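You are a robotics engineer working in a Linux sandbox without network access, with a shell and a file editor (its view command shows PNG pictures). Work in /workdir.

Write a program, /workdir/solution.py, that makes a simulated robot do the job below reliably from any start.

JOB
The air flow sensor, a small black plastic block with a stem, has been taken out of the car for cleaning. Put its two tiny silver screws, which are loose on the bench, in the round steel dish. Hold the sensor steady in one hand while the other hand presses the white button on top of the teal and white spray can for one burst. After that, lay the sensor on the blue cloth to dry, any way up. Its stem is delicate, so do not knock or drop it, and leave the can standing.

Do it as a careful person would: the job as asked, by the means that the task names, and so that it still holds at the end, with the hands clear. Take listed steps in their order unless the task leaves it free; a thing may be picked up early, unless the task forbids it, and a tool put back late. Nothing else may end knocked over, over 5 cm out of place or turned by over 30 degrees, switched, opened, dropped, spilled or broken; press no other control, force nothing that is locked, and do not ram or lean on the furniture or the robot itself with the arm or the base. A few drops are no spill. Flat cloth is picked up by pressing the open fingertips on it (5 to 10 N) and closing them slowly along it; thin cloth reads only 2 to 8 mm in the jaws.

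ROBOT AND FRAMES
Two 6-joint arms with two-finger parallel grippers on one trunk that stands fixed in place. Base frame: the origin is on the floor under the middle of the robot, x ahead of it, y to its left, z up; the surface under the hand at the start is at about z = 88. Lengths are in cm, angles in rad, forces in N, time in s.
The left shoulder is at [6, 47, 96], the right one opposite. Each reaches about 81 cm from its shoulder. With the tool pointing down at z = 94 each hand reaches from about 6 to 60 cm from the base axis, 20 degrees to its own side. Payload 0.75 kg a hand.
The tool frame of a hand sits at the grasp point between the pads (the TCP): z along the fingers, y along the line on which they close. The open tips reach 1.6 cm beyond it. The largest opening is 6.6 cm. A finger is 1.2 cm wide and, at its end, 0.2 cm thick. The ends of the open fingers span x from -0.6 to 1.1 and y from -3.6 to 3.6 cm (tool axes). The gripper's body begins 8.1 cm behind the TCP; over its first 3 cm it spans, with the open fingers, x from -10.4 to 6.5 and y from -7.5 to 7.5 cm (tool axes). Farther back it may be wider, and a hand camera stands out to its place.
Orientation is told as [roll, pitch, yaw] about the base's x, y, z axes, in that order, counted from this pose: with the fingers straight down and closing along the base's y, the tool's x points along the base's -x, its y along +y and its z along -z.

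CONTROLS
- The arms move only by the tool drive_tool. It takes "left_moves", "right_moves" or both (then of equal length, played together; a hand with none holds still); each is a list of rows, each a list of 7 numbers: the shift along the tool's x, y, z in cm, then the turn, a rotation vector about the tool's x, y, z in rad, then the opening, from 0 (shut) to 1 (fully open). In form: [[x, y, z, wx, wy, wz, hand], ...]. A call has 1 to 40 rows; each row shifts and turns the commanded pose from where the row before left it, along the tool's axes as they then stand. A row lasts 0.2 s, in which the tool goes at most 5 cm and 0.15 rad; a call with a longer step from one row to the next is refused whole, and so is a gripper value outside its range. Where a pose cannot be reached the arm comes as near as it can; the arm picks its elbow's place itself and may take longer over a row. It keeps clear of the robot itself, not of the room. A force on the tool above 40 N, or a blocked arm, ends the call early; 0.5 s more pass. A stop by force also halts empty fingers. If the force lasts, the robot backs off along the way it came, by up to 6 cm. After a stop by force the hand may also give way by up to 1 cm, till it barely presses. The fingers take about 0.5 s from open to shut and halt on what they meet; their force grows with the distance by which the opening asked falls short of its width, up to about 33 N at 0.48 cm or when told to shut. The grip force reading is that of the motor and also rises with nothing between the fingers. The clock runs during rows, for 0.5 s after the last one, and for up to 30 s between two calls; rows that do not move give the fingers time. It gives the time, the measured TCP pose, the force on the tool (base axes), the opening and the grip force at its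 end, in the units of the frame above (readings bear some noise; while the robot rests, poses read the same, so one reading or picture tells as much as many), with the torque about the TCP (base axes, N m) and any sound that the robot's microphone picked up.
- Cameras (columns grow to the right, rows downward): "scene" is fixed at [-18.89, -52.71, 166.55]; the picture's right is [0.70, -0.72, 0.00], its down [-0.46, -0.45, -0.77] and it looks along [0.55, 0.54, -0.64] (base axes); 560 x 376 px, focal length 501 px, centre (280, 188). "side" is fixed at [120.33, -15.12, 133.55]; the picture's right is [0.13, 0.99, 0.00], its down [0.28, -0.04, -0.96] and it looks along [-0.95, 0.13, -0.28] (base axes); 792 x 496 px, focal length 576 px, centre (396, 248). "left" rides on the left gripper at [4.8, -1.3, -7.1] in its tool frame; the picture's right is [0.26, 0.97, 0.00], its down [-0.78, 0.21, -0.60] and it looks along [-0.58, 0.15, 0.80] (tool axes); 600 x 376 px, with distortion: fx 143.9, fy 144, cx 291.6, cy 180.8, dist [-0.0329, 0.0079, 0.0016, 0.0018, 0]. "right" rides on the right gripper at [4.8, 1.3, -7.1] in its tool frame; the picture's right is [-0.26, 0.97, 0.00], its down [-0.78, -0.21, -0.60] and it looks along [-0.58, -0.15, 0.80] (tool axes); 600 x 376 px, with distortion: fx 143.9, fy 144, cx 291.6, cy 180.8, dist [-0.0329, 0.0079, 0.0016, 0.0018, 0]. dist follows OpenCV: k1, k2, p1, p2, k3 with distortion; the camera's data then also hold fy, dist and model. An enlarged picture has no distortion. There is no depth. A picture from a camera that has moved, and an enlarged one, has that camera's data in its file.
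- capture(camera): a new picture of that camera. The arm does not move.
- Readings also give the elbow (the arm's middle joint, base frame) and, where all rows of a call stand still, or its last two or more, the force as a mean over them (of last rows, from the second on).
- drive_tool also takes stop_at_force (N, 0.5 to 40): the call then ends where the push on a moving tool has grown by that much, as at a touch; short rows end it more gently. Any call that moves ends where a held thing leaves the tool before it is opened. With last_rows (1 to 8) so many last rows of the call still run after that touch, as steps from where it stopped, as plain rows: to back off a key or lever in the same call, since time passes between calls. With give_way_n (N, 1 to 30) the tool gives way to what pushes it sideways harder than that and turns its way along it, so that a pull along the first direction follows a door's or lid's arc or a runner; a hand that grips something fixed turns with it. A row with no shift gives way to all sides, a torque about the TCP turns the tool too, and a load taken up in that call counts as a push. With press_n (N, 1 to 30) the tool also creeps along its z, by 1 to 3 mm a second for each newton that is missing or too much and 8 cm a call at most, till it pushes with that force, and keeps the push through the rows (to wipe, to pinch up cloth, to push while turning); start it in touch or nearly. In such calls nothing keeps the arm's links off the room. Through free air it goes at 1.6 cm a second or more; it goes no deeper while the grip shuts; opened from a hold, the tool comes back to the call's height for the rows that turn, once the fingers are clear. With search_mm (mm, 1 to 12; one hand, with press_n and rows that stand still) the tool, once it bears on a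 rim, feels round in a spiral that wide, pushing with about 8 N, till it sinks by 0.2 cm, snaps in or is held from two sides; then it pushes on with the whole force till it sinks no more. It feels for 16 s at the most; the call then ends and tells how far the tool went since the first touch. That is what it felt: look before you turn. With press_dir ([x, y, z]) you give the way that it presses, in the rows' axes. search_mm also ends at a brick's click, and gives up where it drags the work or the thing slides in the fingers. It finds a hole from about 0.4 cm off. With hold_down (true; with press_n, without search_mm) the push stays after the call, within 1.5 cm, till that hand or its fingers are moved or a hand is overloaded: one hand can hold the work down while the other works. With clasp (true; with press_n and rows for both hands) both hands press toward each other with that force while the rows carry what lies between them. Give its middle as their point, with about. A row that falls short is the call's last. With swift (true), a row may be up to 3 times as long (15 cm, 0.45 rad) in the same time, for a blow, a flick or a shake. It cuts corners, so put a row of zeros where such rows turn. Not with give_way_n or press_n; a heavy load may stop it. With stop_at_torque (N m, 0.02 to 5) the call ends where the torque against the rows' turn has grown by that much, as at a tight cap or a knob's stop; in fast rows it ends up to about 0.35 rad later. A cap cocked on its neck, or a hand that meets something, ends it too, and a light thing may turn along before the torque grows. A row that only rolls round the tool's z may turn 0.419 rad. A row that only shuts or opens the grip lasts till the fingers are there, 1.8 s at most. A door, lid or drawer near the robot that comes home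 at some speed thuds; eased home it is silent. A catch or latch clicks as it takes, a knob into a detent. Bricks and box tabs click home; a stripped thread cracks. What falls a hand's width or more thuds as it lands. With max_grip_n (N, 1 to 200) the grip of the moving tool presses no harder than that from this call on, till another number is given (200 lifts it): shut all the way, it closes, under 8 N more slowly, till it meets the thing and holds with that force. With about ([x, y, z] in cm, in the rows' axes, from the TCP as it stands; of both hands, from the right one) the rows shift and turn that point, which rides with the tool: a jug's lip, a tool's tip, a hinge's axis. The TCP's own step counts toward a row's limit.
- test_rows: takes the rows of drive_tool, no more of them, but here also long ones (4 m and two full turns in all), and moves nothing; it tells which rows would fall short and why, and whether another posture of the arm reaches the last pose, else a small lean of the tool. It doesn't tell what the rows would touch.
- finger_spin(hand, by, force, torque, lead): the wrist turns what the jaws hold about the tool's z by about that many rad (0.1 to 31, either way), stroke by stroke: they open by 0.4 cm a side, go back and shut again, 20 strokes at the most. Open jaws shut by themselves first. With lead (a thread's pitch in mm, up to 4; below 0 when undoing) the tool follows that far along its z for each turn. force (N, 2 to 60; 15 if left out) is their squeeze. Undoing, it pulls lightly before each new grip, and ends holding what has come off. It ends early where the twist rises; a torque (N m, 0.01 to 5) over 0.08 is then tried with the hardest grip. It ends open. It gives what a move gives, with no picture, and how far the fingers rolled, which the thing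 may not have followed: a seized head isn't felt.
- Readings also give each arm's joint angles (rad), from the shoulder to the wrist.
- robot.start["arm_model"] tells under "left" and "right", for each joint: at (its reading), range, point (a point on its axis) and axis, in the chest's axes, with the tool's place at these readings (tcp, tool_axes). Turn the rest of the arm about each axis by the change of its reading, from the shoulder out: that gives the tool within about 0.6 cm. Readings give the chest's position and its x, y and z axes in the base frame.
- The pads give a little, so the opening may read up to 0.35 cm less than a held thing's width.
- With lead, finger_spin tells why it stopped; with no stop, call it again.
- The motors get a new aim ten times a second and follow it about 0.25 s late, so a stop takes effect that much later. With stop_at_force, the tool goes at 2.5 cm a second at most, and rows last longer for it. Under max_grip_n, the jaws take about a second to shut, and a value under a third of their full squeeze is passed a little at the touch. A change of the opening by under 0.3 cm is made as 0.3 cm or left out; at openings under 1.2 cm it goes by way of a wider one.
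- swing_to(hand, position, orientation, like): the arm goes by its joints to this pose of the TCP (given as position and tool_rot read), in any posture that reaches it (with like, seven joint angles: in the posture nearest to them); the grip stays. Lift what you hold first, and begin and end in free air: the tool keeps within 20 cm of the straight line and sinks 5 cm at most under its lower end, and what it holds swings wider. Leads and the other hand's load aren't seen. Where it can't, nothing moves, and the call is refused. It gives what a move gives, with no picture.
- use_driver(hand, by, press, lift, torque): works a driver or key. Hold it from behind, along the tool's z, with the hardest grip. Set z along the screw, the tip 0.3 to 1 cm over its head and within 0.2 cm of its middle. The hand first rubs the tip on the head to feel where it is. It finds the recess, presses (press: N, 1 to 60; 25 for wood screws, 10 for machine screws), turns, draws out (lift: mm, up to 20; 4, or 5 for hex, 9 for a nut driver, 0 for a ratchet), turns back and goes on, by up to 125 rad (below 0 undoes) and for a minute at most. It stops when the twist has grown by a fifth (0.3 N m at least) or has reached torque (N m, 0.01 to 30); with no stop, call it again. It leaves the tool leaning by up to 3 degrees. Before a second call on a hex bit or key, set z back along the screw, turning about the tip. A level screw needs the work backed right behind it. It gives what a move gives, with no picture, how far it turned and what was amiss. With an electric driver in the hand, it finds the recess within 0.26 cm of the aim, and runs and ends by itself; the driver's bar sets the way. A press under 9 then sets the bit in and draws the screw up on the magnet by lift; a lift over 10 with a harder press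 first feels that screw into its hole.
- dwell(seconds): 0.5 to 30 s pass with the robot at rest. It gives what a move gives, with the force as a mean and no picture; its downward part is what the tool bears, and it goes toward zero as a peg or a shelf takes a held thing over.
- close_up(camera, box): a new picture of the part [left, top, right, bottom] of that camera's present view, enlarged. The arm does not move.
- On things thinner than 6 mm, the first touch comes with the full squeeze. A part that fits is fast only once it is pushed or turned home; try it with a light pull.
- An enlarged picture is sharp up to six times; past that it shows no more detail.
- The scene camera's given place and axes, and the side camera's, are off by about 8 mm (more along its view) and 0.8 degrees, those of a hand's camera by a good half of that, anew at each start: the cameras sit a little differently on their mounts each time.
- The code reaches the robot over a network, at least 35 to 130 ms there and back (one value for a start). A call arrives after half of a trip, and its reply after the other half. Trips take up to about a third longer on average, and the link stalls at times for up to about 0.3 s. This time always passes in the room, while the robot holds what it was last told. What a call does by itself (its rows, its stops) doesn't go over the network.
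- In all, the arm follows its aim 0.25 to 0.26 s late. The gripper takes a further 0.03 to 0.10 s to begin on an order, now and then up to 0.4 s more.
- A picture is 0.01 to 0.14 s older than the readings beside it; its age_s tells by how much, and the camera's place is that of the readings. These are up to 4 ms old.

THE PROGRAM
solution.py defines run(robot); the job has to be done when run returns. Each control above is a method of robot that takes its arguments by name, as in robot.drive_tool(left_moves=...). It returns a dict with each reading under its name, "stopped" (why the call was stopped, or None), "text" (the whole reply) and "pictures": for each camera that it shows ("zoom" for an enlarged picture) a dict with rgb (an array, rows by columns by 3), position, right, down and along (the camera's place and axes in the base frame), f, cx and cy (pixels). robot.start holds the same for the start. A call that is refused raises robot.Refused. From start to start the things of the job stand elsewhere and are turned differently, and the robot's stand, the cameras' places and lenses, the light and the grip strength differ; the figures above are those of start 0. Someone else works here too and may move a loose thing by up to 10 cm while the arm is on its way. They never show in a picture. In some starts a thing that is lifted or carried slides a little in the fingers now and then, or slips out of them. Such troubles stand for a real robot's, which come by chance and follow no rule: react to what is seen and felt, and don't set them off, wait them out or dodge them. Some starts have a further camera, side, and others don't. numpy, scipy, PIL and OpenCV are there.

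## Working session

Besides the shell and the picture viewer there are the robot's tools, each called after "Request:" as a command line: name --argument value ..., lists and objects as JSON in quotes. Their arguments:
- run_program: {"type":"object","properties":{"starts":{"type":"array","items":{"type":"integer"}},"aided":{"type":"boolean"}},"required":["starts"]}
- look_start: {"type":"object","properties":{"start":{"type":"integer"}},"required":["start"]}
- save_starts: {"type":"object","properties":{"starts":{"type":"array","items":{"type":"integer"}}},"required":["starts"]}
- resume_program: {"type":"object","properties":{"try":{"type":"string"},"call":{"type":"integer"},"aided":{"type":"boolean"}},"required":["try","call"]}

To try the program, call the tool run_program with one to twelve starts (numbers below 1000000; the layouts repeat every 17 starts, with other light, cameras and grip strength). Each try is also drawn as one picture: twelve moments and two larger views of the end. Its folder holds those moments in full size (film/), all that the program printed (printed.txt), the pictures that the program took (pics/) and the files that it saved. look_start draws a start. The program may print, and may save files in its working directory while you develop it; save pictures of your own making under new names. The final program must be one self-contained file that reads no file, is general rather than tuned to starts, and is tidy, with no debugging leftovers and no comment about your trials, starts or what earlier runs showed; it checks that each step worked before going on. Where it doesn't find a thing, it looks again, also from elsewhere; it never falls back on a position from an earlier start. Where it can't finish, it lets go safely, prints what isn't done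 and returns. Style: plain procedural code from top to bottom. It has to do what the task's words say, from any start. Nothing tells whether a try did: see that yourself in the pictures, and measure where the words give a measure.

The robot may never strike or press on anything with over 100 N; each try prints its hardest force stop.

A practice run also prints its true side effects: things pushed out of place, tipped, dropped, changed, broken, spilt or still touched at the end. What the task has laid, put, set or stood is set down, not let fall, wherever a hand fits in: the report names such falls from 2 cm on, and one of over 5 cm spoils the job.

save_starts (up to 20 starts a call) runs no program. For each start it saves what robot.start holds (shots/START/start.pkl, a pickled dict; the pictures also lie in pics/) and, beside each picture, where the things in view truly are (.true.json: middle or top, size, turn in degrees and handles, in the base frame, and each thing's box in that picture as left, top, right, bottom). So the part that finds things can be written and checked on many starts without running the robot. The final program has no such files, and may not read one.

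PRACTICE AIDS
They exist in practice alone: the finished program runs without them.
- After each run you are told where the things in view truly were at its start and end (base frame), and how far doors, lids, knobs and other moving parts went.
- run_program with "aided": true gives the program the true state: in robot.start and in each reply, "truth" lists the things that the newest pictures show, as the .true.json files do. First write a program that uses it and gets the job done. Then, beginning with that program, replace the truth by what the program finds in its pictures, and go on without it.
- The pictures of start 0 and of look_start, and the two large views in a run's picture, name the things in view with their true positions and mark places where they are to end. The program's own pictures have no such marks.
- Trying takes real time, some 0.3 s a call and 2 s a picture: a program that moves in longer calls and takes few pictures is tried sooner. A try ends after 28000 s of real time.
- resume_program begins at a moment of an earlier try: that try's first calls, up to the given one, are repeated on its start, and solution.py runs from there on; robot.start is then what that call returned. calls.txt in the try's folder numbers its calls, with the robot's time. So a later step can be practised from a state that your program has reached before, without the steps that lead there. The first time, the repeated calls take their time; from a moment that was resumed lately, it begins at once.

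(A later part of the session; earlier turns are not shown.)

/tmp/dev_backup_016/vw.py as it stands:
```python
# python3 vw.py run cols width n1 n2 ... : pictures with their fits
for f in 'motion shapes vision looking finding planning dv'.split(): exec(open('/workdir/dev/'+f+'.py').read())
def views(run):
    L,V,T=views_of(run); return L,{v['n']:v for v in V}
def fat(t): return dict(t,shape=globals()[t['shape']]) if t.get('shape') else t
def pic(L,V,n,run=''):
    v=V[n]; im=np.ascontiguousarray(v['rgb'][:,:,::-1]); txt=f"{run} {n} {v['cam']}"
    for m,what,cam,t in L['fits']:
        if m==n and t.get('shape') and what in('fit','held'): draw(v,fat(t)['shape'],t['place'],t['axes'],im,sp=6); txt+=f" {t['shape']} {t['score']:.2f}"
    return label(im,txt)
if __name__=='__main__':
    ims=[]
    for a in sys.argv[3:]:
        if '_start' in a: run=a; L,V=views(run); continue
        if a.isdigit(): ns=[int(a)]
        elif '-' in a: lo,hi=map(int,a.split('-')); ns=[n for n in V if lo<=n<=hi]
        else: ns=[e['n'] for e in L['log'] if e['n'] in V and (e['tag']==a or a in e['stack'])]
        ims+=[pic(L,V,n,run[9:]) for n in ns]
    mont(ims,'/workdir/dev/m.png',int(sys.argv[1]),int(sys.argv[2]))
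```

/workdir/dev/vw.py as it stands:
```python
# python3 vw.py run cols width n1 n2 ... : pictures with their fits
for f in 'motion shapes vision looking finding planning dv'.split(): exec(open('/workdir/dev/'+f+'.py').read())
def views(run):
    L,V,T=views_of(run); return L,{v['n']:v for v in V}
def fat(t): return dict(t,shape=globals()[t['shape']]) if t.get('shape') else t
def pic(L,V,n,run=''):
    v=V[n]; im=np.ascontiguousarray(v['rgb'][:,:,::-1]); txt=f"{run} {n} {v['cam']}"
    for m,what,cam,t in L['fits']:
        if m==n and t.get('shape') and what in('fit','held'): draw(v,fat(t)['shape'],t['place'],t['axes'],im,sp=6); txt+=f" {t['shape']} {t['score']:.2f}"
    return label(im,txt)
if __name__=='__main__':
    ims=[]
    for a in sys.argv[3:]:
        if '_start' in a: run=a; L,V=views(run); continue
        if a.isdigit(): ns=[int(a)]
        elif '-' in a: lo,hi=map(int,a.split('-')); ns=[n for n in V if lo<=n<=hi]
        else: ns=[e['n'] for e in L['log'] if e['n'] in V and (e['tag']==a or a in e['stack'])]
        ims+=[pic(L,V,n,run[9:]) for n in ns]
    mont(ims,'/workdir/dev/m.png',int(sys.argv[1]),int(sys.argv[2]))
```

Request:
run_program --starts '[34,35,36,37,38,39,40,41,42,43,44,45]' --aided true

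```text
start 34: the program ran to its end; ended at 324 s after 179 calls; force stops 0; side effects: none; picture: runs/019_start34/film.png
truly, at the start (base frame, cm): cross-head screw middle [26.1, -5.8, 88.9], turned -79.0 degrees; steel parts dish middle [52.2, 12.6, 90.1], turned 128.0 degrees; cross-head screw middle [37.7, 1.0, 88.9], turned -1.0 degrees; air flow sensor middle [31.7, -29.6, 91.0], turned -43.0 degrees; spray button middle [37.0, -13.0, 107.3], slid to -0.0 (shut 0.0, open 0.3); shop cloth middle [53.0, -16.0, 88.1], its own corners [[42.1, -7.2, 88.1], [44.3, -26.9, 88.1], [64.0, -24.9, 88.3], [61.9, -5.0, 88.1]], 100% lying open; cross-head screwdriver middle [42.9, -56.8, 89.3], turned -82.0 degrees; torch middle [50.7, -58.0, 90.2], turned -78.0 degrees; sensor cleaner can middle [37.0, -13.0, 97.1], turned -90.0 degrees; data key middle [58.1, 30.0, 90.7], slid to -0.0 (shut 0.0, open 0.2); read key middle [61.1, 31.7, 90.7], slid to -0.0 (shut 0.0, open 0.2); pliers middle [62.5, -50.0, 88.8], turned 80.0 degrees; erase key middle [61.1, 28.3, 90.7], slid to -0.0 (shut 0.0, open 0.2); fault code reader middle [62.3, 30.0, 89.1], turned -90.0 degrees
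truly, at the end (base frame, cm): steel parts dish middle [52.2, 12.6, 90.1], turned 128.0 degrees; cross-head screw middle [54.2, 12.3, 89.7], turned -12.0 degrees; air flow sensor middle [55.3, -14.8, 89.6], turned 175.0 degrees; spray button middle [37.0, -13.0, 107.3], slid to -0.0 (shut 0.0, open 0.3); shop cloth middle [53.2, -15.9, 88.1], its own corners [[42.2, -7.1, 88.1], [44.5, -26.9, 88.1], [64.2, -24.6, 88.3], [61.9, -4.8, 88.1]], 100% lying open; cross-head screwdriver middle [42.9, -56.8, 89.3], turned -82.0 degrees; torch middle [50.7, -58.0, 90.2], turned -78.0 degrees; sensor cleaner can middle [37.0, -13.0, 97.1], turned -90.0 degrees; data key middle [58.1, 30.0, 90.7], slid to -0.0 (shut 0.0, open 0.2); pliers middle [62.5, -50.0, 88.8], turned 80.0 degrees; read key middle [61.1, 31.7, 90.7], slid to -0.0 (shut 0.0, open 0.2); erase key middle [61.1, 28.3, 90.7], slid to -0.0 (shut 0.0, open 0.2)
truly, parts that move: spray button slides from 0 (shut) to 3 (open) mm: -0 at the start, -0 to 1.9 on the way, -0 at the end; data key slides from 0 (shut) to 2 (open) mm: -0 at the start, -0 to -0 on the way, -0 at the end; read key slides from 0 (shut) to 2 (open) mm: -0 at the start, -0 to -0 on the way, -0 at the end; erase key slides from 0 (shut) to 2 (open) mm: -0 at the start, -0 to -0 on the way, -0 at the end

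start 35: the program ran to its end; ended at 818 s after 333 calls; force stops 0; side effects: none; picture: runs/019_start35/film.png
truly, at the start (base frame, cm): cross-head screw middle [23.5, 11.7, 88.9], turned -117.0 degrees; steel parts dish middle [51.8, 10.6, 90.1], turned -162.0 degrees; cross-head screw middle [33.0, 2.2, 88.9], turned -34.0 degrees; air flow sensor middle [29.4, -32.3, 91.0], turned -57.0 degrees; spray button middle [37.0, -13.0, 107.3], slid to -0.0 (shut 0.0, open 0.3); shop cloth middle [53.0, -16.0, 88.1], its own corners [[42.1, -7.2, 88.1], [44.3, -26.9, 88.1], [64.0, -24.9, 88.3], [61.9, -5.0, 88.1]], 100% lying open; cross-head screwdriver middle [45.9, -56.8, 89.3], turned -82.0 degrees; torch middle [53.7, -58.0, 90.2], turned -78.0 degrees; sensor cleaner can middle [37.0, -13.0, 97.1], turned -90.0 degrees
truly, at the end (base frame, cm): cross-head screw middle [51.6, 10.1, 89.7], turned -136.0 degrees; steel parts dish middle [51.8, 10.6, 90.1], turned -161.0 degrees; cross-head screw middle [53.0, 10.9, 89.7], turned 30.0 degrees; air flow sensor middle [53.6, -16.6, 89.6], turned 175.0 degrees; spray button middle [37.0, -13.0, 107.3], slid to -0.0 (shut 0.0, open 0.3); shop cloth middle [53.0, -16.0, 88.1], its own corners [[42.1, -7.1, 88.1], [44.3, -26.9, 88.1], [64.0, -24.8, 88.3], [61.9, -5.0, 88.1]], 100% lying open; cross-head screwdriver middle [45.9, -56.8, 89.3], turned -82.0 degrees; torch middle [53.7, -58.0, 90.2], turned -78.0 degrees; sensor cleaner can middle [37.0, -13.0, 97.1], turned -90.0 degrees
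truly, parts that move: spray button slides from 0 (shut) to 3 (open) mm: -0 at the start, -0 to 1.9 on the way, -0 at the end; data key slides from 0 (shut) to 2 (open) mm: -0 at the start, -0 to -0 on the way, -0 at the end; read key slides from 0 (shut) to 2 (open) mm: -0 at the start, -0 to -0 on the way, -0 at the end; erase key slides from 0 (shut) to 2 (open) mm: -0 at the start, -0 to -0 on the way, -0 at the end

start 36: the program ran to its end; ended at 666 s after 335 calls; force stops 0; side effects: none; picture: runs/019_start36/film.png
truly, at the start (base frame, cm): cross-head screw middle [32.5, -3.7, 88.9], turned 36.0 degrees; steel parts dish middle [64.6, 10.9, 90.1], turned -95.0 degrees; cross-head screw middle [38.4, 8.7, 88.9], turned -12.0 degrees; air flow sensor middle [51.9, -33.0, 91.0], turned 59.0 degrees; spray button middle [37.0, -13.0, 107.3], slid to -0.0 (shut 0.0, open 0.3); shop cloth middle [53.0, -16.0, 88.1], its own corners [[42.1, -7.2, 88.1], [44.3, -26.9, 88.1], [64.0, -24.9, 88.3], [61.9, -5.0, 88.1]], 100% lying open; sensor cleaner can middle [37.0, -13.0, 97.1], turned -90.0 degrees; data key middle [58.1, 30.0, 90.7], slid to -0.0 (shut 0.0, open 0.2); cross-head screwdriver middle [58.7, -56.8, 89.3], turned -82.0 degrees; read key middle [61.1, 31.7, 90.7], slid to -0.0 (shut 0.0, open 0.2); erase key middle [61.1, 28.3, 90.7], slid to -0.0 (shut 0.0, open 0.2); fault code reader middle [62.3, 30.0, 89.1], turned -90.0 degrees
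truly, at the end (base frame, cm): cross-head screw middle [65.7, 11.2, 89.7], turned 77.0 degrees; steel parts dish middle [64.6, 10.9, 90.1], turned -95.0 degrees; cross-head screw middle [64.1, 11.0, 89.7], turned 54.0 degrees; air flow sensor middle [50.8, -16.6, 89.6], turned -159.0 degrees; spray button middle [37.0, -13.0, 107.3], slid to -0.0 (shut 0.0, open 0.3); shop cloth middle [53.0, -15.9, 88.1], its own corners [[42.2, -6.9, 88.1], [44.1, -26.7, 88.1], [63.9, -24.9, 88.3], [61.9, -5.0, 88.1]], 100% lying open; sensor cleaner can middle [37.0, -13.0, 97.1], turned -90.0 degrees; data key middle [58.1, 30.0, 90.7], slid to -0.0 (shut 0.0, open 0.2); cross-head screwdriver middle [58.7, -56.8, 89.3], turned -82.0 degrees; read key middle [61.1, 31.7, 90.7], slid to -0.0 (shut 0.0, open 0.2); erase key middle [61.1, 28.3, 90.7], slid to -0.0 (shut 0.0, open 0.2)
truly, parts that move: spray button slides from 0 (shut) to 3 (open) mm: -0 at the start, -0 to -0 on the way, -0 at the end; data key slides from 0 (shut) to 2 (open) mm: -0 at the start, -0 to -0 on the way, -0 at the end; read key slides from 0 (shut) to 2 (open) mm: -0 at the start, -0 to -0 on the way, -0 at the end; erase key slides from 0 (shut) to 2 (open) mm: -0 at the start, -0 to -0 on the way, -0 at the end

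start 37: the program ran to its end; ended at 540 s after 288 calls; force stops 0; side effects: none; picture: runs/019_start37/film.png
truly, at the start (base frame, cm): cross-head screw middle [31.4, -8.8, 88.9], turned 77.0 degrees; steel parts dish middle [53.1, 15.9, 90.1], turned 108.0 degrees; cross-head screw middle [30.7, 9.1, 88.9], turned -122.0 degrees; air flow sensor middle [38.1, -25.6, 91.0], turned -86.0 degrees; spray button middle [37.0, -8.0, 107.3], slid to -0.0 (shut 0.0, open 0.3); shop cloth middle [53.0, -11.0, 88.1], its own corners [[42.1, -2.2, 88.1], [44.3, -21.9, 88.1], [64.0, -19.9, 88.3], [61.9, 0.0, 88.1]], 100% lying open; cross-head screwdriver middle [44.8, -51.8, 89.3], turned -82.0 degrees; torch middle [52.6, -53.0, 90.2], turned -78.0 degrees; data key middle [58.1, 35.0, 90.7], slid to -0.0 (shut 0.0, open 0.2); read key middle [61.1, 36.7, 90.7], slid to -0.0 (shut 0.0, open 0.2); erase key middle [61.1, 33.3, 90.7], slid to -0.0 (shut 0.0, open 0.2); fault code reader middle [62.3, 35.0, 89.1], turned -90.0 degrees; sensor cleaner can middle [37.0, -8.0, 97.1], turned -90.0 degrees; pliers middle [64.4, -45.0, 88.8], turned 80.0 degrees
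truly, at the end (base frame, cm): cross-head screw middle [52.0, 16.2, 89.7], turned 49.0 degrees; steel parts dish middle [53.1, 15.9, 90.1], turned 108.0 degrees; cross-head screw middle [53.6, 14.6, 89.7], turned -117.0 degrees; air flow sensor middle [54.1, -9.0, 89.4], turned -20.0 degrees; spray button middle [37.0, -8.0, 107.3], slid to -0.0 (shut 0.0, open 0.3); shop cloth middle [53.3, -10.8, 88.1], its own corners [[42.6, -1.8, 88.1], [44.3, -21.6, 88.1], [64.1, -19.9, 88.3], [62.4, -0.1, 88.1]], 100% lying open; cross-head screwdriver middle [44.8, -51.8, 89.3], turned -82.0 degrees; torch middle [52.6, -53.0, 90.2], turned -78.0 degrees; data key middle [58.1, 35.0, 90.7], slid to -0.0 (shut 0.0, open 0.2); read key middle [61.1, 36.7, 90.7], slid to -0.0 (shut 0.0, open 0.2); erase key middle [61.1, 33.3, 90.7], slid to -0.0 (shut 0.0, open 0.2); fault code reader middle [62.3, 35.0, 89.1], turned -90.0 degrees; sensor cleaner can middle [37.0, -8.0, 97.1], turned -90.0 degrees; pliers middle [64.4, -45.0, 88.8], turned 80.0 degrees
truly, parts that move: spray button slides from 0 (shut) to 3 (open) mm: -0 at the start, -0 to 2.1 on the way, -0 at the end; data key slides from 0 (shut) to 2 (open) mm: -0 at the start, -0 to -0 on the way, -0 at the end; read key slides from 0 (shut) to 2 (open) mm: -0 at the start, -0 to -0 on the way, -0 at the end; erase key slides from 0 (shut) to 2 (open) mm: -0 at the start, -0 to -0 on the way, -0 at the end

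start 38: the program ran to its end; ended at 313 s after 181 calls; force stops 0; side effects: none; picture: runs/019_start38/film.png
truly, at the start (base frame, cm): steel parts dish middle [61.3, 8.8, 90.1], turned -174.0 degrees; cross-head screw middle [35.9, 16.5, 88.9], turned -22.0 degrees; air flow sensor middle [31.5, -27.5, 91.0], turned 21.0 degrees; spray button middle [37.0, -13.0, 107.3], slid to -0.0 (shut 0.0, open 0.3); shop cloth middle [53.0, -16.0, 88.1], its own corners [[42.1, -7.2, 88.1], [44.3, -26.9, 88.1], [64.0, -24.9, 88.3], [61.9, -5.0, 88.1]], 100% lying open; sensor cleaner can middle [37.0, -13.0, 97.1], turned -90.0 degrees; cross-head screwdriver middle [54.2, -59.8, 89.3], turned -82.0 degrees; data key middle [58.1, 30.0, 90.7], slid to -0.0 (shut 0.0, open 0.2); read key middle [61.1, 31.7, 90.7], slid to -0.0 (shut 0.0, open 0.2); erase key middle [61.1, 28.3, 90.7], slid to -0.0 (shut 0.0, open 0.2); torch middle [62.0, -61.0, 90.2], turned -78.0 degrees; fault code reader middle [62.3, 30.0, 89.1], turned -90.0 degrees
truly, at the end (base frame, cm): cross-head screw middle [61.7, 8.5, 89.7], turned -138.0 degrees; steel parts dish middle [61.3, 8.8, 90.1], turned -174.0 degrees; cross-head screw middle [36.3, 16.3, 88.9], turned -26.0 degrees; air flow sensor middle [31.5, -27.5, 91.0], turned 21.0 degrees; spray button middle [37.0, -13.0, 107.3], slid to -0.0 (shut 0.0, open 0.3); shop cloth middle [53.0, -16.0, 88.1], its own corners [[42.1, -7.2, 88.1], [44.3, -26.9, 88.1], [64.0, -24.9, 88.3], [61.9, -5.0, 88.1]], 100% lying open; sensor cleaner can middle [37.0, -13.0, 97.1], turned -90.0 degrees; cross-head screwdriver middle [54.2, -59.8, 89.3], turned -82.0 degrees; data key middle [58.1, 30.0, 90.7], slid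 to -0.0 (shut 0.0, open 0.2); read key middle [61.1, 31.7, 90.7], slid to -0.0 (shut 0.0, open 0.2); erase key middle [61.1, 28.3, 90.7], slid to -0.0 (shut 0.0, open 0.2); torch middle [62.0, -61.0, 90.2], turned -78.0 degrees; fault code reader middle [62.3, 30.0, 89.1], turned -90.0 degrees
truly, parts that move: spray button slides from 0 (shut) to 3 (open) mm: -0 at the start, -0 to -0 on the way, -0 at the end; data key slides from 0 (shut) to 2 (open) mm: -0 at the start, -0 to -0 on the way, -0 at the end; read key slides from 0 (shut) to 2 (open) mm: -0 at the start, -0 to -0 on the way, -0 at the end; erase key slides from 0 (shut) to 2 (open) mm: -0 at the start, -0 to -0 on the way, -0 at the end

start 39: the program ran to its end; ended at 40 s after 25 calls; force stops 0; side effects: none; picture: runs/019_start39/film.png
truly, at the start (base frame, cm): cross-head screw middle [31.1, -3.5, 88.9], turned -3.0 degrees; steel parts dish middle [61.3, -0.6, 90.1], turned 19.0 degrees; cross-head screw middle [39.9, -11.4, 88.9], turned 166.0 degrees; air flow sensor middle [43.3, -35.3, 91.0], turned 127.0 degrees; spray button middle [42.0, -18.0, 107.3], slid to -0.0 (shut 0.0, open 0.3); shop cloth middle [58.0, -21.0, 88.1], its own corners [[47.1, -12.2, 88.1], [49.3, -31.9, 88.1], [69.0, -29.9, 88.3], [66.9, -10.0, 88.1]], 100% lying open; sensor cleaner can middle [42.0, -18.0, 97.1], turned -90.0 degrees
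truly, at the end (base frame, cm): cross-head screw middle [31.1, -3.5, 88.9], turned -3.0 degrees; steel parts dish middle [61.3, -0.6, 90.1], turned 19.0 degrees; cross-head screw middle [39.9, -11.4, 88.9], turned 166.0 degrees; air flow sensor middle [43.3, -35.3, 91.0], turned 127.0 degrees; spray button middle [42.0, -18.0, 107.3], slid to -0.0 (shut 0.0, open 0.3); shop cloth middle [58.0, -21.0, 88.1], its own corners [[47.1, -12.2, 88.1], [49.3, -31.9, 88.1], [69.0, -29.9, 88.3], [66.9, -10.0, 88.1]], 100% lying open; sensor cleaner can middle [42.0, -18.0, 97.1], turned -90.0 degrees
truly, parts that move: spray button slides from 0 (shut) to 3 (open) mm: -0 at the start, -0 to -0 on the way, -0 at the end; erase key slides from 0 (shut) to 2 (open) mm: -0 at the start, -0 to -0 on the way, -0 at the end; data key slides from 0 (shut) to 2 (open) mm: -0 at the start, -0 to -0 on the way, -0 at the end; read key slides from 0 (shut) to 2 (open) mm: -0 at the start, -0 to -0 on the way, -0 at the end

start 40: the program ran to its end; ended at 394 s after 216 calls; force stops 0; side effects: none; picture: runs/019_start40/film.png
truly, at the start (base frame, cm): cross-head screw middle [35.5, -8.3, 88.9], turned 55.0 degrees; steel parts dish middle [54.5, 8.7, 90.1], turned 164.0 degrees; cross-head screw middle [32.1, 0.7, 88.9], turned -151.0 degrees; air flow sensor middle [46.9, -37.8, 91.0], turned -35.0 degrees; spray button middle [42.0, -13.0, 107.3], slid to -0.0 (shut 0.0, open 0.3); shop cloth middle [58.0, -16.0, 88.1], its own corners [[47.1, -7.2, 88.1], [49.3, -26.9, 88.1], [69.0, -24.9, 88.3], [66.9, -5.0, 88.1]], 100% lying open; cross-head screwdriver middle [53.1, -56.8, 89.3], turned -82.0 degrees; sensor cleaner can middle [42.0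, -13.0, 97.1], turned -90.0 degrees; torch middle [60.9, -58.0, 90.2], turned -78.0 degrees
truly, at the end (base frame, cm): cross-head screw middle [58.0, 6.7, 89.7], turned 55.0 degrees; steel parts dish middle [54.5, 8.7, 90.1], turned 164.0 degrees; cross-head screw middle [55.6, 8.4, 89.7], turned -126.0 degrees; air flow sensor middle [58.9, -15.8, 89.5], turned 15.0 degrees; spray button middle [42.0, -13.0, 107.3], slid to -0.0 (shut 0.0, open 0.3); shop cloth middle [58.0, -16.0, 88.1], its own corners [[47.1, -7.2, 88.1], [49.3, -26.9, 88.1], [69.0, -24.8, 88.3], [66.9, -5.0, 88.1]], 100% lying open; cross-head screwdriver middle [53.1, -56.8, 89.3], turned -82.0 degrees; sensor cleaner can middle [42.0, -13.0, 97.1], turned -90.0 degrees; torch middle [60.9, -58.0, 90.2], turned -78.0 degrees
truly, parts that move: spray button slides from 0 (shut) to 3 (open) mm: -0 at the start, -0 to 2.1 on the way, -0 at the end; data key slides from 0 (shut) to 2 (open) mm: -0 at the start, -0 to -0 on the way, -0 at the end; read key slides from 0 (shut) to 2 (open) mm: -0 at the start, -0 to -0 on the way, -0 at the end; erase key slides from 0 (shut) to 2 (open) mm: -0 at the start, -0 to -0 on the way, -0 at the end

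start 41: the program ran to its end; ended at 357 s after 211 calls; force stops 0; side effects: none; picture: runs/019_start41/film.png
truly, at the start (base frame, cm): cross-head screw middle [34.8, -3.0, 88.9], turned 84.0 degrees; steel parts dish middle [51.7, 7.8, 90.1], turned -120.0 degrees; cross-head screw middle [29.7, 0.5, 88.9], turned 131.0 degrees; air flow sensor middle [33.9, -37.9, 91.0], turned 50.0 degrees; spray button middle [37.0, -13.0, 107.3], slid to -0.0 (shut 0.0, open 0.3); shop cloth middle [53.0, -16.0, 88.1], its own corners [[42.1, -7.2, 88.1], [44.3, -26.9, 88.1], [64.0, -24.9, 88.3], [61.9, -5.0, 88.1]], 100% lying open; cross-head screwdriver middle [43.3, -56.8, 89.3], turned -82.0 degrees; torch middle [51.1, -58.0, 90.2], turned -78.0 degrees; sensor cleaner can middle [37.0, -13.0, 97.1], turned -90.0 degrees; data key middle [58.1, 30.0, 90.7], slid to -0.0 (shut 0.0, open 0.2); read key middle [61.1, 31.7, 90.7], slid to -0.0 (shut 0.0, open 0.2); pliers middle [62.9, -50.0, 88.8], turned 80.0 degrees; erase key middle [61.1, 28.3, 90.7], slid to -0.0 (shut 0.0, open 0.2); fault code reader middle [62.3, 30.0, 89.1], turned -90.0 degrees
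truly, at the end (base frame, cm): cross-head screw middle [54.0, 6.4, 89.7], turned 57.0 degrees; steel parts dish middle [51.7, 7.8, 90.1], turned -120.0 degrees; cross-head screw middle [55.8, 4.5, 89.7], turned 40.0 degrees; air flow sensor middle [54.7, -18.2, 89.6], turned 155.0 degrees; spray button middle [37.0, -13.0, 107.3], slid to -0.0 (shut 0.0, open 0.3); shop cloth middle [53.1, -16.5, 88.1], its own corners [[42.1, -7.7, 88.1], [44.4, -27.4, 88.1], [64.1, -25.3, 88.3], [61.9, -5.5, 88.1]], 100% lying open; cross-head screwdriver middle [43.3, -56.8, 89.3], turned -82.0 degrees; torch middle [51.1, -58.0, 90.2], turned -78.0 degrees; sensor cleaner can middle [37.0, -13.0, 97.1], turned -90.0 degrees; data key middle [58.1, 30.0, 90.7], slid to -0.0 (shut 0.0, open 0.2); read key middle [61.1, 31.7, 90.7], slid to -0.0 (shut 0.0, open 0.2); pliers middle [62.9, -50.0, 88.8], turned 80.0 degrees; erase key middle [61.1, 28.3, 90.7], slid to -0.0 (shut 0.0, open 0.2)
truly, parts that move: spray button slides from 0 (shut) to 3 (open) mm: -0 at the start, -0 to 2.2 on the way, -0 at the end; data key slides from 0 (shut) to 2 (open) mm: -0 at the start, -0 to -0 on the way, -0 at the end; read key slides from 0 (shut) to 2 (open) mm: -0 at the start, -0 to -0 on the way, -0 at the end; erase key slides from 0 (shut) to 2 (open) mm: -0 at the start, -0 to -0 on the way, -0 at the end

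start 42: the program ran to its end; ended at 329 s after 195 calls; force stops 0; side effects: none; picture: runs/019_start42/film.png
truly, at the start (base frame, cm): cross-head screw middle [50.0, -4.0, 88.9], turned -78.0 degrees; steel parts dish middle [66.7, 12.9, 90.1], turned -140.0 degrees; cross-head screw middle [37.2, 13.6, 88.9], turned -173.0 degrees; air flow sensor middle [54.7, -38.1, 91.0], turned 18.0 degrees; spray button middle [37.0, -13.0, 107.3], slid to -0.0 (shut 0.0, open 0.3); shop cloth middle [53.0, -16.0, 88.1], its own corners [[42.1, -7.2, 88.1], [44.3, -26.9, 88.1], [64.0, -24.9, 88.3], [61.9, -5.0, 88.1]], 100% lying open; sensor cleaner can middle [37.0, -13.0, 97.1], turned -90.0 degrees; data key middle [58.1, 30.0, 90.7], slid to -0.0 (shut 0.0, open 0.2); read key middle [61.1, 31.7, 90.7], slid to -0.0 (shut 0.0, open 0.2); cross-head screwdriver middle [60.8, -56.8, 89.3], turned -82.0 degrees; erase key middle [61.1, 28.3, 90.7], slid to -0.0 (shut 0.0, open 0.2); fault code reader middle [62.3, 30.0, 89.1], turned -90.0 degrees
truly, at the end (base frame, cm): cross-head screw middle [66.4, 14.2, 89.7], turned -18.0 degrees; steel parts dish middle [66.7, 12.9, 90.1], turned -140.0 degrees; cross-head screw middle [66.2, 11.6, 89.7], turned -125.0 degrees; air flow sensor middle [53.4, -13.7, 89.5], turned -167.0 degrees; spray button middle [37.0, -13.0, 107.3], slid to -0.0 (shut 0.0, open 0.3); shop cloth middle [53.0, -16.0, 88.1], its own corners [[42.1, -7.1, 88.1], [44.3, -26.9, 88.1], [64.0, -24.8, 88.3], [61.9, -5.0, 88.1]], 100% lying open; sensor cleaner can middle [37.0, -13.0, 97.1], turned -90.0 degrees; data key middle [58.1, 30.0, 90.7], slid to -0.0 (shut 0.0, open 0.2); read key middle [61.1, 31.7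, 90.7], slid to -0.0 (shut 0.0, open 0.2); cross-head screwdriver middle [60.8, -56.8, 89.3], turned -82.0 degrees; erase key middle [61.1, 28.3, 90.7], slid to -0.0 (shut 0.0, open 0.2); fault code reader middle [62.3, 30.0, 89.1], turned -90.0 degrees
truly, parts that move: spray button slides from 0 (shut) to 3 (open) mm: -0 at the start, -0 to 2.2 on the way, -0 at the end; data key slides from 0 (shut) to 2 (open) mm: -0 at the start, -0 to -0 on the way, -0 at the end; read key slides from 0 (shut) to 2 (open) mm: -0 at the start, -0 to -0 on the way, -0 at the end; erase key slides from 0 (shut) to 2 (open) mm: -0 at the start, -0 to -0 on the way, -0 at the end

start 43: the program ran to its end; ended at 366 s after 190 calls; force stops 0; side effects: none; picture: runs/019_start43/film.png
truly, at the start (base frame, cm): cross-head screw middle [33.1, -1.1, 88.9], turned 6.0 degrees; steel parts dish middle [53.4, 4.7, 90.1], turned 171.0 degrees; cross-head screw middle [37.4, -8.0, 88.9], turned -96.0 degrees; air flow sensor middle [39.9, -45.2, 91.0], turned 134.0 degrees; spray button middle [37.0, -18.0, 107.3], slid to -0.0 (shut 0.0, open 0.3); shop cloth middle [53.0, -21.0, 88.1], its own corners [[42.1, -12.2, 88.1], [44.3, -31.9, 88.1], [64.0, -29.9, 88.3], [61.9, -10.0, 88.1]], 100% lying open; sensor cleaner can middle [37.0, -18.0, 97.1], turned -90.0 degrees; cross-head screwdriver middle [50.5, -61.8, 89.3], turned -82.0 degrees; torch middle [58.3, -63.0, 90.2], turned -78.0 degrees; data key middle [58.1, 25.0, 90.7], slid to -0.0 (shut 0.0, open 0.2); read key middle [61.1, 26.7, 90.7], slid to -0.0 (shut 0.0, open 0.2)
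truly, at the end (base frame, cm): cross-head screw middle [53.9, 4.1, 89.7], turned 45.0 degrees; steel parts dish middle [53.4, 4.7, 90.1], turned 171.0 degrees; cross-head screw middle [55.4, 3.8, 89.7], turned -77.0 degrees; air flow sensor middle [54.4, -19.2, 89.6], turned 175.0 degrees; spray button middle [37.0, -18.0, 107.3], slid to -0.0 (shut 0.0, open 0.3); shop cloth middle [53.0, -21.0, 88.1], its own corners [[42.2, -12.1, 88.1], [44.3, -31.9, 88.1], [64.0, -29.8, 88.3], [61.9, -10.0, 88.1]], 100% lying open; sensor cleaner can middle [37.0, -18.0, 97.1], turned -90.0 degrees; cross-head screwdriver middle [50.5, -61.8, 89.3], turned -82.0 degrees; torch middle [58.3, -63.0, 90.2], turned -78.0 degrees; data key middle [58.1, 25.0, 90.7], slid to -0.0 (shut 0.0, open 0.2)
truly, parts that move: spray button slides from 0 (shut) to 3 (open) mm: -0 at the start, -0 to 2 on the way, -0 at the end; data key slides from 0 (shut) to 2 (open) mm: -0 at the start, -0 to -0 on the way, -0 at the end; read key slides from 0 (shut) to 2 (open) mm: -0 at the start, -0 to -0 on the way, -0 at the end; erase key slides from 0 (shut) to 2 (open) mm: -0 at the start, -0 to -0 on the way, -0 at the end

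start 44: the program ran to its end; ended at 387 s after 185 calls; force stops 0; side effects: none; picture: runs/019_start44/film.png
truly, at the start (base frame, cm): steel parts dish middle [56.7, 41.3, 90.1], turned -119.0 degrees; air flow sensor middle [28.9, -8.5, 91.0], turned -42.0 degrees; spray button middle [37.0, 17.0, 107.3], slid to -0.0 (shut 0.0, open 0.3); shop cloth middle [53.0, 14.0, 88.1], its own corners [[42.1, 22.8, 88.1], [44.3, 3.1, 88.1], [64.0, 5.1, 88.3], [61.9, 25.0, 88.1]], 100% lying open; sensor cleaner can middle [37.0, 17.0, 97.1], turned -90.0 degrees; cross-head screwdriver middle [48.6, -26.8, 89.3], turned -82.0 degrees
truly, at the end (base frame, cm): steel parts dish middle [56.7, 41.3, 90.1], turned -119.0 degrees; air flow sensor middle [54.1, 13.0, 89.5], turned 31.0 degrees; spray button middle [37.0, 17.0, 107.3], slid to -0.0 (shut 0.0, open 0.3); shop cloth middle [52.9, 14.0, 88.1], its own corners [[42.0, 22.8, 88.1], [44.2, 3.1, 88.1], [64.0, 5.2, 88.3], [61.8, 25.0, 88.1]], 100% lying open; sensor cleaner can middle [37.0, 17.0, 97.1], turned -90.0 degrees; cross-head screwdriver middle [48.6, -26.8, 89.3], turned -82.0 degrees; torch middle [56.4, -28.0, 90.2], turned -78.0 degrees
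truly, parts that move: spray button slides from 0 (shut) to 3 (open) mm: -0 at the start, -0 to 2.7 on the way, -0 at the end; erase key slides from 0 (shut) to 2 (open) mm: -0 at the start, -0 to -0 on the way, -0 at the end; data key slides from 0 (shut) to 2 (open) mm: -0 at the start, -0 to -0 on the way, -0 at the end; read key slides from 0 (shut) to 2 (open) mm: -0 at the start, -0 to -0 on the way, -0 at the end

start 45: the program ran to its end; ended at 376 s after 229 calls; force stops 0; side effects: none; picture: runs/019_start45/film.png
truly, at the start (base frame, cm): cross-head screw middle [41.3, -2.6, 88.9], turned 93.0 degrees; steel parts dish middle [62.9, 10.3, 90.1], turned 8.0 degrees; cross-head screw middle [43.3, -4.3, 88.9], turned 36.0 degrees; air flow sensor middle [58.6, -38.1, 91.0], turned 115.0 degrees; spray button middle [37.0, -18.0, 107.3], slid to -0.0 (shut 0.0, open 0.3); shop cloth middle [53.0, -21.0, 88.1], its own corners [[42.1, -12.2, 88.1], [44.3, -31.9, 88.1], [64.0, -29.9, 88.3], [61.9, -10.0, 88.1]], 100% lying open; sensor cleaner can middle [37.0, -18.0, 97.1], turned -90.0 degrees; cross-head screwdriver middle [57.6, -61.8, 89.3], turned -82.0 degrees; data key middle [58.1, 25.0, 90.7], slid to -0.0 (shut 0.0, open 0.2); read key middle [61.1, 26.7, 90.7], slid to -0.0 (shut 0.0, open 0.2)
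truly, at the end (base frame, cm): cross-head screw middle [63.3, 9.6, 89.7], turned 64.0 degrees; steel parts dish middle [62.9, 10.3, 90.1], turned 8.0 degrees; cross-head screw middle [65.7, 10.0, 89.7], turned 58.0 degrees; air flow sensor middle [51.7, -21.7, 91.1], turned 19.0 degrees; spray button middle [37.0, -18.0, 107.3], slid to -0.0 (shut 0.0, open 0.3); shop cloth middle [53.7, -20.6, 88.1], its own corners [[42.8, -11.8, 88.1], [45.0, -31.5, 88.1], [64.6, -29.5, 88.3], [62.5, -9.7, 88.1]], 100% lying open; sensor cleaner can middle [37.0, -18.0, 97.1], turned -90.0 degrees; cross-head screwdriver middle [57.6, -61.8, 89.3], turned -82.0 degrees; data key middle [58.1, 25.0, 90.7], slid to -0.0 (shut 0.0, open 0.2)
truly, parts that move: spray button slides from 0 (shut) to 3 (open) mm: -0 at the start, -0 to 2 on the way, -0 at the end; data key slides from 0 (shut) to 2 (open) mm: -0 at the start, -0 to -0 on the way, -0 at the end; read key slides from 0 (shut) to 2 (open) mm: -0 at the start, -0 to -0 on the way, -0 at the end; erase key slides from 0 (shut) to 2 (open) mm: -0 at the start, -0 to -0 on the way, -0 at the end
```

```bash
cd /workdir/dev && python3 rep.py 019; python3 mv.py 019 | cut -c1-200
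```

```text
019_start34 m0.77 | m0.8 | g34 | in dish 1 | g85 | in dish 2 | nozzle [-1.   -0.02  0.  ] | CLICK[152] | off [-10.7  -1.1   1.9] | b60/1.00 | b42/1.00 | touch [0.11 0.15 0.23] | b48/1.00 | The job is done. | END calls 179 time 324.1 cpu 122 | press [ 0.09 -0.3  -0.88] 0.62 True
019_start35 m0.65 | m0.81 | m0.79 | g29 | in dish 1 | g72 | g89 | in dish 1 | g139 | g173 | 
   !!178 no room to take the screw. | g185 | g191 | g220 | g225 | g227 | g229 | g231 | g235 | g237 | g237 | g237 | g239 | g242 | g242 | g245 | g247 | g252 | g255 | g259 | g262 | 
   !!262 no screw was found. | Both screws were set down in the dish, but not both could be made out there. | nozzle [-1.    0.02  0.  ] | CLICK[301] | off [-12.5  -0.9   1.5] | b60/1.00 | b40/1.00 | touch [ 0.14  0.09 -0.26] | b54/1.00 | The job is done. | END calls 333 time 818.4 cpu 409 | press [ 0.08 -0.2  -1.05] 1.95 True
019_start36 m0.82 | m0.84 | g45 | in dish 1 | g80 | in dish 2 | 
   !!156 the can does not show from near by. | 
   !!178 the can does not show from near by. | 
   !!200 the can does not show from near by. | 
   !!222 the can does not show from near by. | 
   !!244 the can does not show from near by. | 
   !!266 the can does not show from near by. | 
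   !!288 the can does not show from near by. | 
   !!310 the can does not show from near by. | b60/1.00 | b52/1.00 | touch [-0.06  0.26 -0.07] | b47/1.00 | Not done: spraying the sensor. | END calls 335 time 666.2 cpu 185 | 
019_start37 m0.78 | m0.83 | g40 | in dish 1 | g96 | 
   !!106 the way to the screw has to be planned anew. | g122 | 
   !!138 the screw is not where it was seen. | g159 | in dish 2 | nozzle [-1.    0.05  0.  ] | CLICK[259] | off [-11.9   0.4   0.7] | b60/1.00 | b44/1.00 | touch [ 0.18  0.1  -0.09] | b37/1.00 | The job is done. | END calls 288 time 539.9 cpu 247 | press [ 0.12 -0.08 -1.09] 2.91 True
019_start38 m0.76 | m0.83 | g32 | in dish 1 | g74 | g77 | g79 | 
   !!98 the dish is not where it was seen. | 
   !!105 the dish is not where it was seen. | 
   !!113 the dish is not where it was seen. | 
   !!120 the dish is not where it was seen. | 
   !!127 the dish is not where it was seen. | 
   !!134 the dish is not where it was seen. | 
   !!142 the dish is not where it was seen. | 
   !!149 the dish is not where it was seen. | 
   !!156 the dish is not where it was seen. | 
   !!164 the dish is not where it was seen. | 
   !!171 the dish is not where it was seen. | 
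   !!171 a screw could not be brought into the dish. | Not done: putting the screws in the dish, spraying the sensor, laying the sensor on the cloth. | END calls 181 time 312.6 cpu 99 | 
019_start39 m0.76 | m0.82 | 
   !!24 the dish is out of reach. | 
   !!24 the dish is out of reach. | 
   !!24 only 0 of the screws could be found and taken. | Not done: putting the screws in the dish, spraying the sensor, laying the sensor on the cloth. | END calls 25 time 40.1 cpu 16 | 
019_start40 m0.77 | m0.82 | g34 | g36 | in dish 1 | g85 | g89 | in dish 2 | 
   !!138 the sensor is not where it was seen. | nozzle [-1. -0.  0.] | CLICK[185] | off [-13.   -1.4   1.1] | b30/0.93 | b42/1.00 | touch [ 0.02  0.17 -0.58] | b51/1.00 | The job is done. | END calls 216 time 394.2 cpu 125 | press [ 0.06 -0.04 -1.13] 5.87 True
019_start41 m0.77 | m0.81 | g37 | g40 | in dish 1 | g93 | g96 | in dish 2 | nozzle [-1.    0.03  0.  ] | CLICK[183] | off [-9.1 -1.5  1.5] | b60/1.00 | b40/1.00 | touch [ 0.11 -0.06  0.4 ] | b49/1.00 | The job is done. | END calls 211 time 357.4 cpu 127 | press [ 0.01 -0.11 -1.16] 4.84 True
019_start42 m0.73 | m0.8 | g34 | in dish 1 | g79 | in dish 2 | nozzle [-1.    0.02  0.  ] | CLICK[163] | off [-11.6  -0.6   0.9] | b60/1.00 | b43/1.00 | touch [ 0.1  -0.04 -0.27] | b51/1.00 | The job is done. | END calls 195 time 329.1 cpu 99 | press [ 0.09  0.11 -1.19] 4.81 True
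019_start43 m0.79 | m0.82 | g34 | g37 | in dish 1 | g81 | g84 | in dish 2 | nozzle [-1.    0.01  0.  ] | CLICK[159] | off [-14.   -0.3   2.4] | b54/1.00 | b42/1.00 | touch [ 0.18  0.19 -0.6 ] | b48/1.00 | The job is done. | END calls 190 time 366.1 cpu 149 | press [ 0.03  0.05 -1.2 ] 5.8 True
019_start44 m0.79 | m0.82 | g31 | g37 | in dish 1 | g75 | g80 | in dish 2 | nozzle [-1.   -0.01  0.  ] | CLICK[152] | off [-12.   1.   1.] | b60/1.00 | b45/1.00 | touch [-0.01 -0.26 -0.47] | b52/1.00 | The job is done. | END calls 185 time 387.2 cpu 155 | press [-0.11 -0.13 -1.05] 4.95 True
019_start45 m0.76 | m0.83 | g36 | in dish 1 | g81 | 
   !!114 the dish is not where it was seen. | 
   !!123 the dish is not where it was seen. | 
   !!131 the dish is not where it was seen. | in dish 2 | 
   !!158 the sensor is not where it was seen. | nozzle [-1.    0.03  0.  ] | CLICK[197] | off [-12.7   0.6   0. ] | b47/1.00 | b36/1.00 | touch [ 0.26 -0.01 -0.57] | b50/1.00 | The job is done. | END calls 229 time 376.4 cpu 107 | press [ 0.04 -0.02 -1.06] 1.94 True
019_start38 14 15 t None cross-head screw [35.9 16.5 88.9] [25.1 -1.3 88.9] 20.8 tcp -1 works>inspect>works>track>look_closely>look>enlarge
019_start40 136 137 t 258.8 air flow sensor [ 46.9 -37.8  91. ] [ 34.4 -37.9  89.5] 12.5 tcp 6.3 pick_sensor>close_in>reach>follow>drive
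019_start44 68 69 t None cross-head screw [58.9 41.  90.3] [38.2 38.4 88.9] 20.9 tcp -1 find_screw>screw_guesses>tiles>enlarge
019_start45 155 156 t 250.2 air flow sensor [ 58.6 -38.1  91. ] [ 51.9 -38.4  91. ] 6.7 tcp 11.2 pick_sensor>travel>follow>drive
```

```bash
cd /workdir/dev && grep -i "can" ../runs/019_start36/dbg.txt | head -16 | cut -c1-130; echo; awk -F'[][]' '$2>=90 && $2<=106' ../runs/019_start38/dbg.txt| cut -c1-130; echo;  awk -F'[][]' '$2>=105 && $2<=140' ../runs/019_start45/dbg.txt | cut -c1-130; echo; grep -i dish ../runs/019_start39/dbg.txt| cut -c1-130; python3 vw.py 4 400 019_start36 136-143 019_start38 92-98 019_start45 108-114
```

```text
[4] fit scene CAN 0.73 at [ 34.37 -14.14  88.4 ] up [-0.02 -0.03  1.  ] err [-2.63 -1.14]
[4] found can scene CAN 0.73 at [ 34.37 -14.14  88.4 ] up [-0.02 -0.03  1.  ] err [-2.63 -1.14]
[13] fit right CAN 0.77 at [ 36.3  -11.69  88.33] up [-0.02  0.04  1.  ] err [-0.7   1.31]
[16] fit left CAN 0.45 at [ 36.45 -14.68  87.54] up [-0.03 -0.    1.  ] err [-0.55 -1.68]
[18] fit left CAN 0.44 at [ 36.33 -14.61  88.25] up [-0.   -0.05  1.  ] err [-0.67 -1.61]
[21] fit scene CAN 0.73 at [ 34.43 -14.05  88.42] up [-0.02 -0.03  1.  ] err [-2.57 -1.05]
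[21] found can scene CAN 0.73 at [ 34.43 -14.05  88.42] up [-0.02 -0.03  1.  ] err [-2.57 -1.05]
[23] fit left CAN 0.46 at [ 36.43 -14.65  88.09] up [-0.   -0.04  1.  ] err [-0.57 -1.65]
[25] fit left CAN 0.46 at [ 36.14 -14.25  88.4 ] up [-0.02 -0.02  1.  ] err [-0.86 -1.25]
[28] fit scene CAN 0.72 at [ 34.43 -14.06  88.42] up [-0.02 -0.03  1.  ] err [-2.57 -1.06]
[28] found can scene CAN 0.72 at [ 34.43 -14.06  88.42] up [-0.02 -0.03  1.  ] err [-2.57 -1.06]
[30] fit left CAN 0.44 at [ 36.42 -14.67  88.09] up [-0.   -0.04  1.  ] err [-0.58 -1.67]
[32] fit left CAN 0.51 at [ 36.1  -14.24  88.35] up [-0.02 -0.02  1.  ] err [-0.9  -1.24]
[35] fit scene CAN 0.73 at [ 34.43 -14.06  88.42] up [-0.02 -0.03  1.  ] err [-2.57 -1.06]
[35] found can scene CAN 0.73 at [ 34.43 -14.06  88.42] up [-0.02 -0.03  1.  ] err [-2.57 -1.06]
[82] fit left CAN_BODY 0.53 at [ 36.79 -14.02  88.47] up [-0.02 -0.03  1.  ] err [-0.21 -1.02]

[94] fit left DISH 0.74 at [61.03  9.62 87.13] up [-0.04 -0.    1.  ] err [-0.27  0.82]
[96] fit left DISH 0.69 at [61.13  9.36 87.55] up [-0.05  0.01  1.  ] err [-0.17  0.56]
[98] fit left DISH 0.44 at [63.15  8.61 86.97] up [-0.19  0.    0.98] err [ 1.85 -0.19]
[101] fit left DISH 0.75 at [61.04  9.6  87.2 ] up [-0.04 -0.    1.  ] err [-0.26  0.8 ]
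[103] fit left DISH 0.70 at [61.07  9.38 87.51] up [-0.05  0.01  1.  ] err [-0.23  0.58]
[105] fit left DISH 0.42 at [63.17  9.16 86.61] up [-0.12 -0.03  0.99] err [1.87 0.36]

[105] fit left SCREW 1.00 at [43.5  -3.73 88.01] up [-0.05 -0.02  1.  ] err [0.25 0.59]
[110] fit left DISH 0.79 at [62.54 10.45 87.77] up [-0.04 -0.05  1.  ] err [-0.36  0.15]
[112] fit left DISH 0.75 at [62.69 10.42 87.98] up [-0.05 -0.05  1.  ] err [-0.21  0.12]
[114] fit left DISH 0.51 at [62.82 10.55 88.01] up [-0.05 -0.05  1.  ] err [-0.08  0.25]
[117] fit left DISH 0.69 at [62.61 10.37 87.64] up [-0.04 -0.06  1.  ] err [-0.29  0.07]
[119] fit left DISH 0.76 at [62.7  10.44 88.  ] up [-0.05 -0.05  1.  ] err [-0.2   0.14]
[123] fit left DISH 0.48 at [62.87 10.55 88.05] up [-0.05 -0.05  1.  ] err [-0.03  0.25]
[127] fit left DISH 0.78 at [62.53 10.45 87.78] up [-0.04 -0.05  1.  ] err [-0.37  0.15]
[129] fit left DISH 0.77 at [62.66 10.47 88.01] up [-0.05 -0.05  1.  ] err [-0.24  0.17]
[131] fit left DISH 0.50 at [62.84 10.52 88.02] up [-0.05 -0.05  1.  ] err [-0.06  0.22]
[135] fit left DISH 0.78 at [62.5  10.47 87.76] up [-0.04 -0.04  1.  ] err [-0.4   0.17]
[137] fit left DISH 0.77 at [62.66 10.44 88.  ] up [-0.05 -0.04  1.  ] err [-0.24  0.14]
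[139] fit left DISH 0.56 at [63.48  9.67 87.8 ] up [-0.05 -0.01  1.  ] err [ 0.58 -0.63]

[6] fit scene DISH 0.68 at [63.45  0.07 88.12] up [0.01 0.   1.  ] err [2.15 0.67]
[7] fit scene DISH 0.68 at [63.47  0.07 88.11] up [0.01 0.   1.  ] err [2.17 0.67]
[8] fit scene DISH 0.67 at [63.47  0.07 88.11] up [0.01 0.   1.  ] err [2.17 0.67]
[10] fit side DISH 0.76 at [60.75 -1.23 88.03] up [0. 0. 1.] err [-0.55 -0.63]
[11] fit side DISH 0.76 at [60.75 -1.24 88.02] up [0. 0. 1.] err [-0.55 -0.64]
[12] fit side DISH 0.30 at [ 19.04 -51.9   87.94] up [0.   0.04 1.  ] err [-42.26 -51.3 ]
[12] found dish side DISH 0.76 at [60.75 -1.23 88.03] up [0. 0. 1.] err [-0.55 -0.63]
[24] fit right DISH 0.75 at [61.14 -1.45 87.27] up [-0.05  0.03  1.  ] err [-0.16 -0.85]
Setback: the dish is out of reach.
Setback: the dish is out of reach.
Not done: putting the screws in the dish, spraying the sensor, laying the sensor on the cloth.
```

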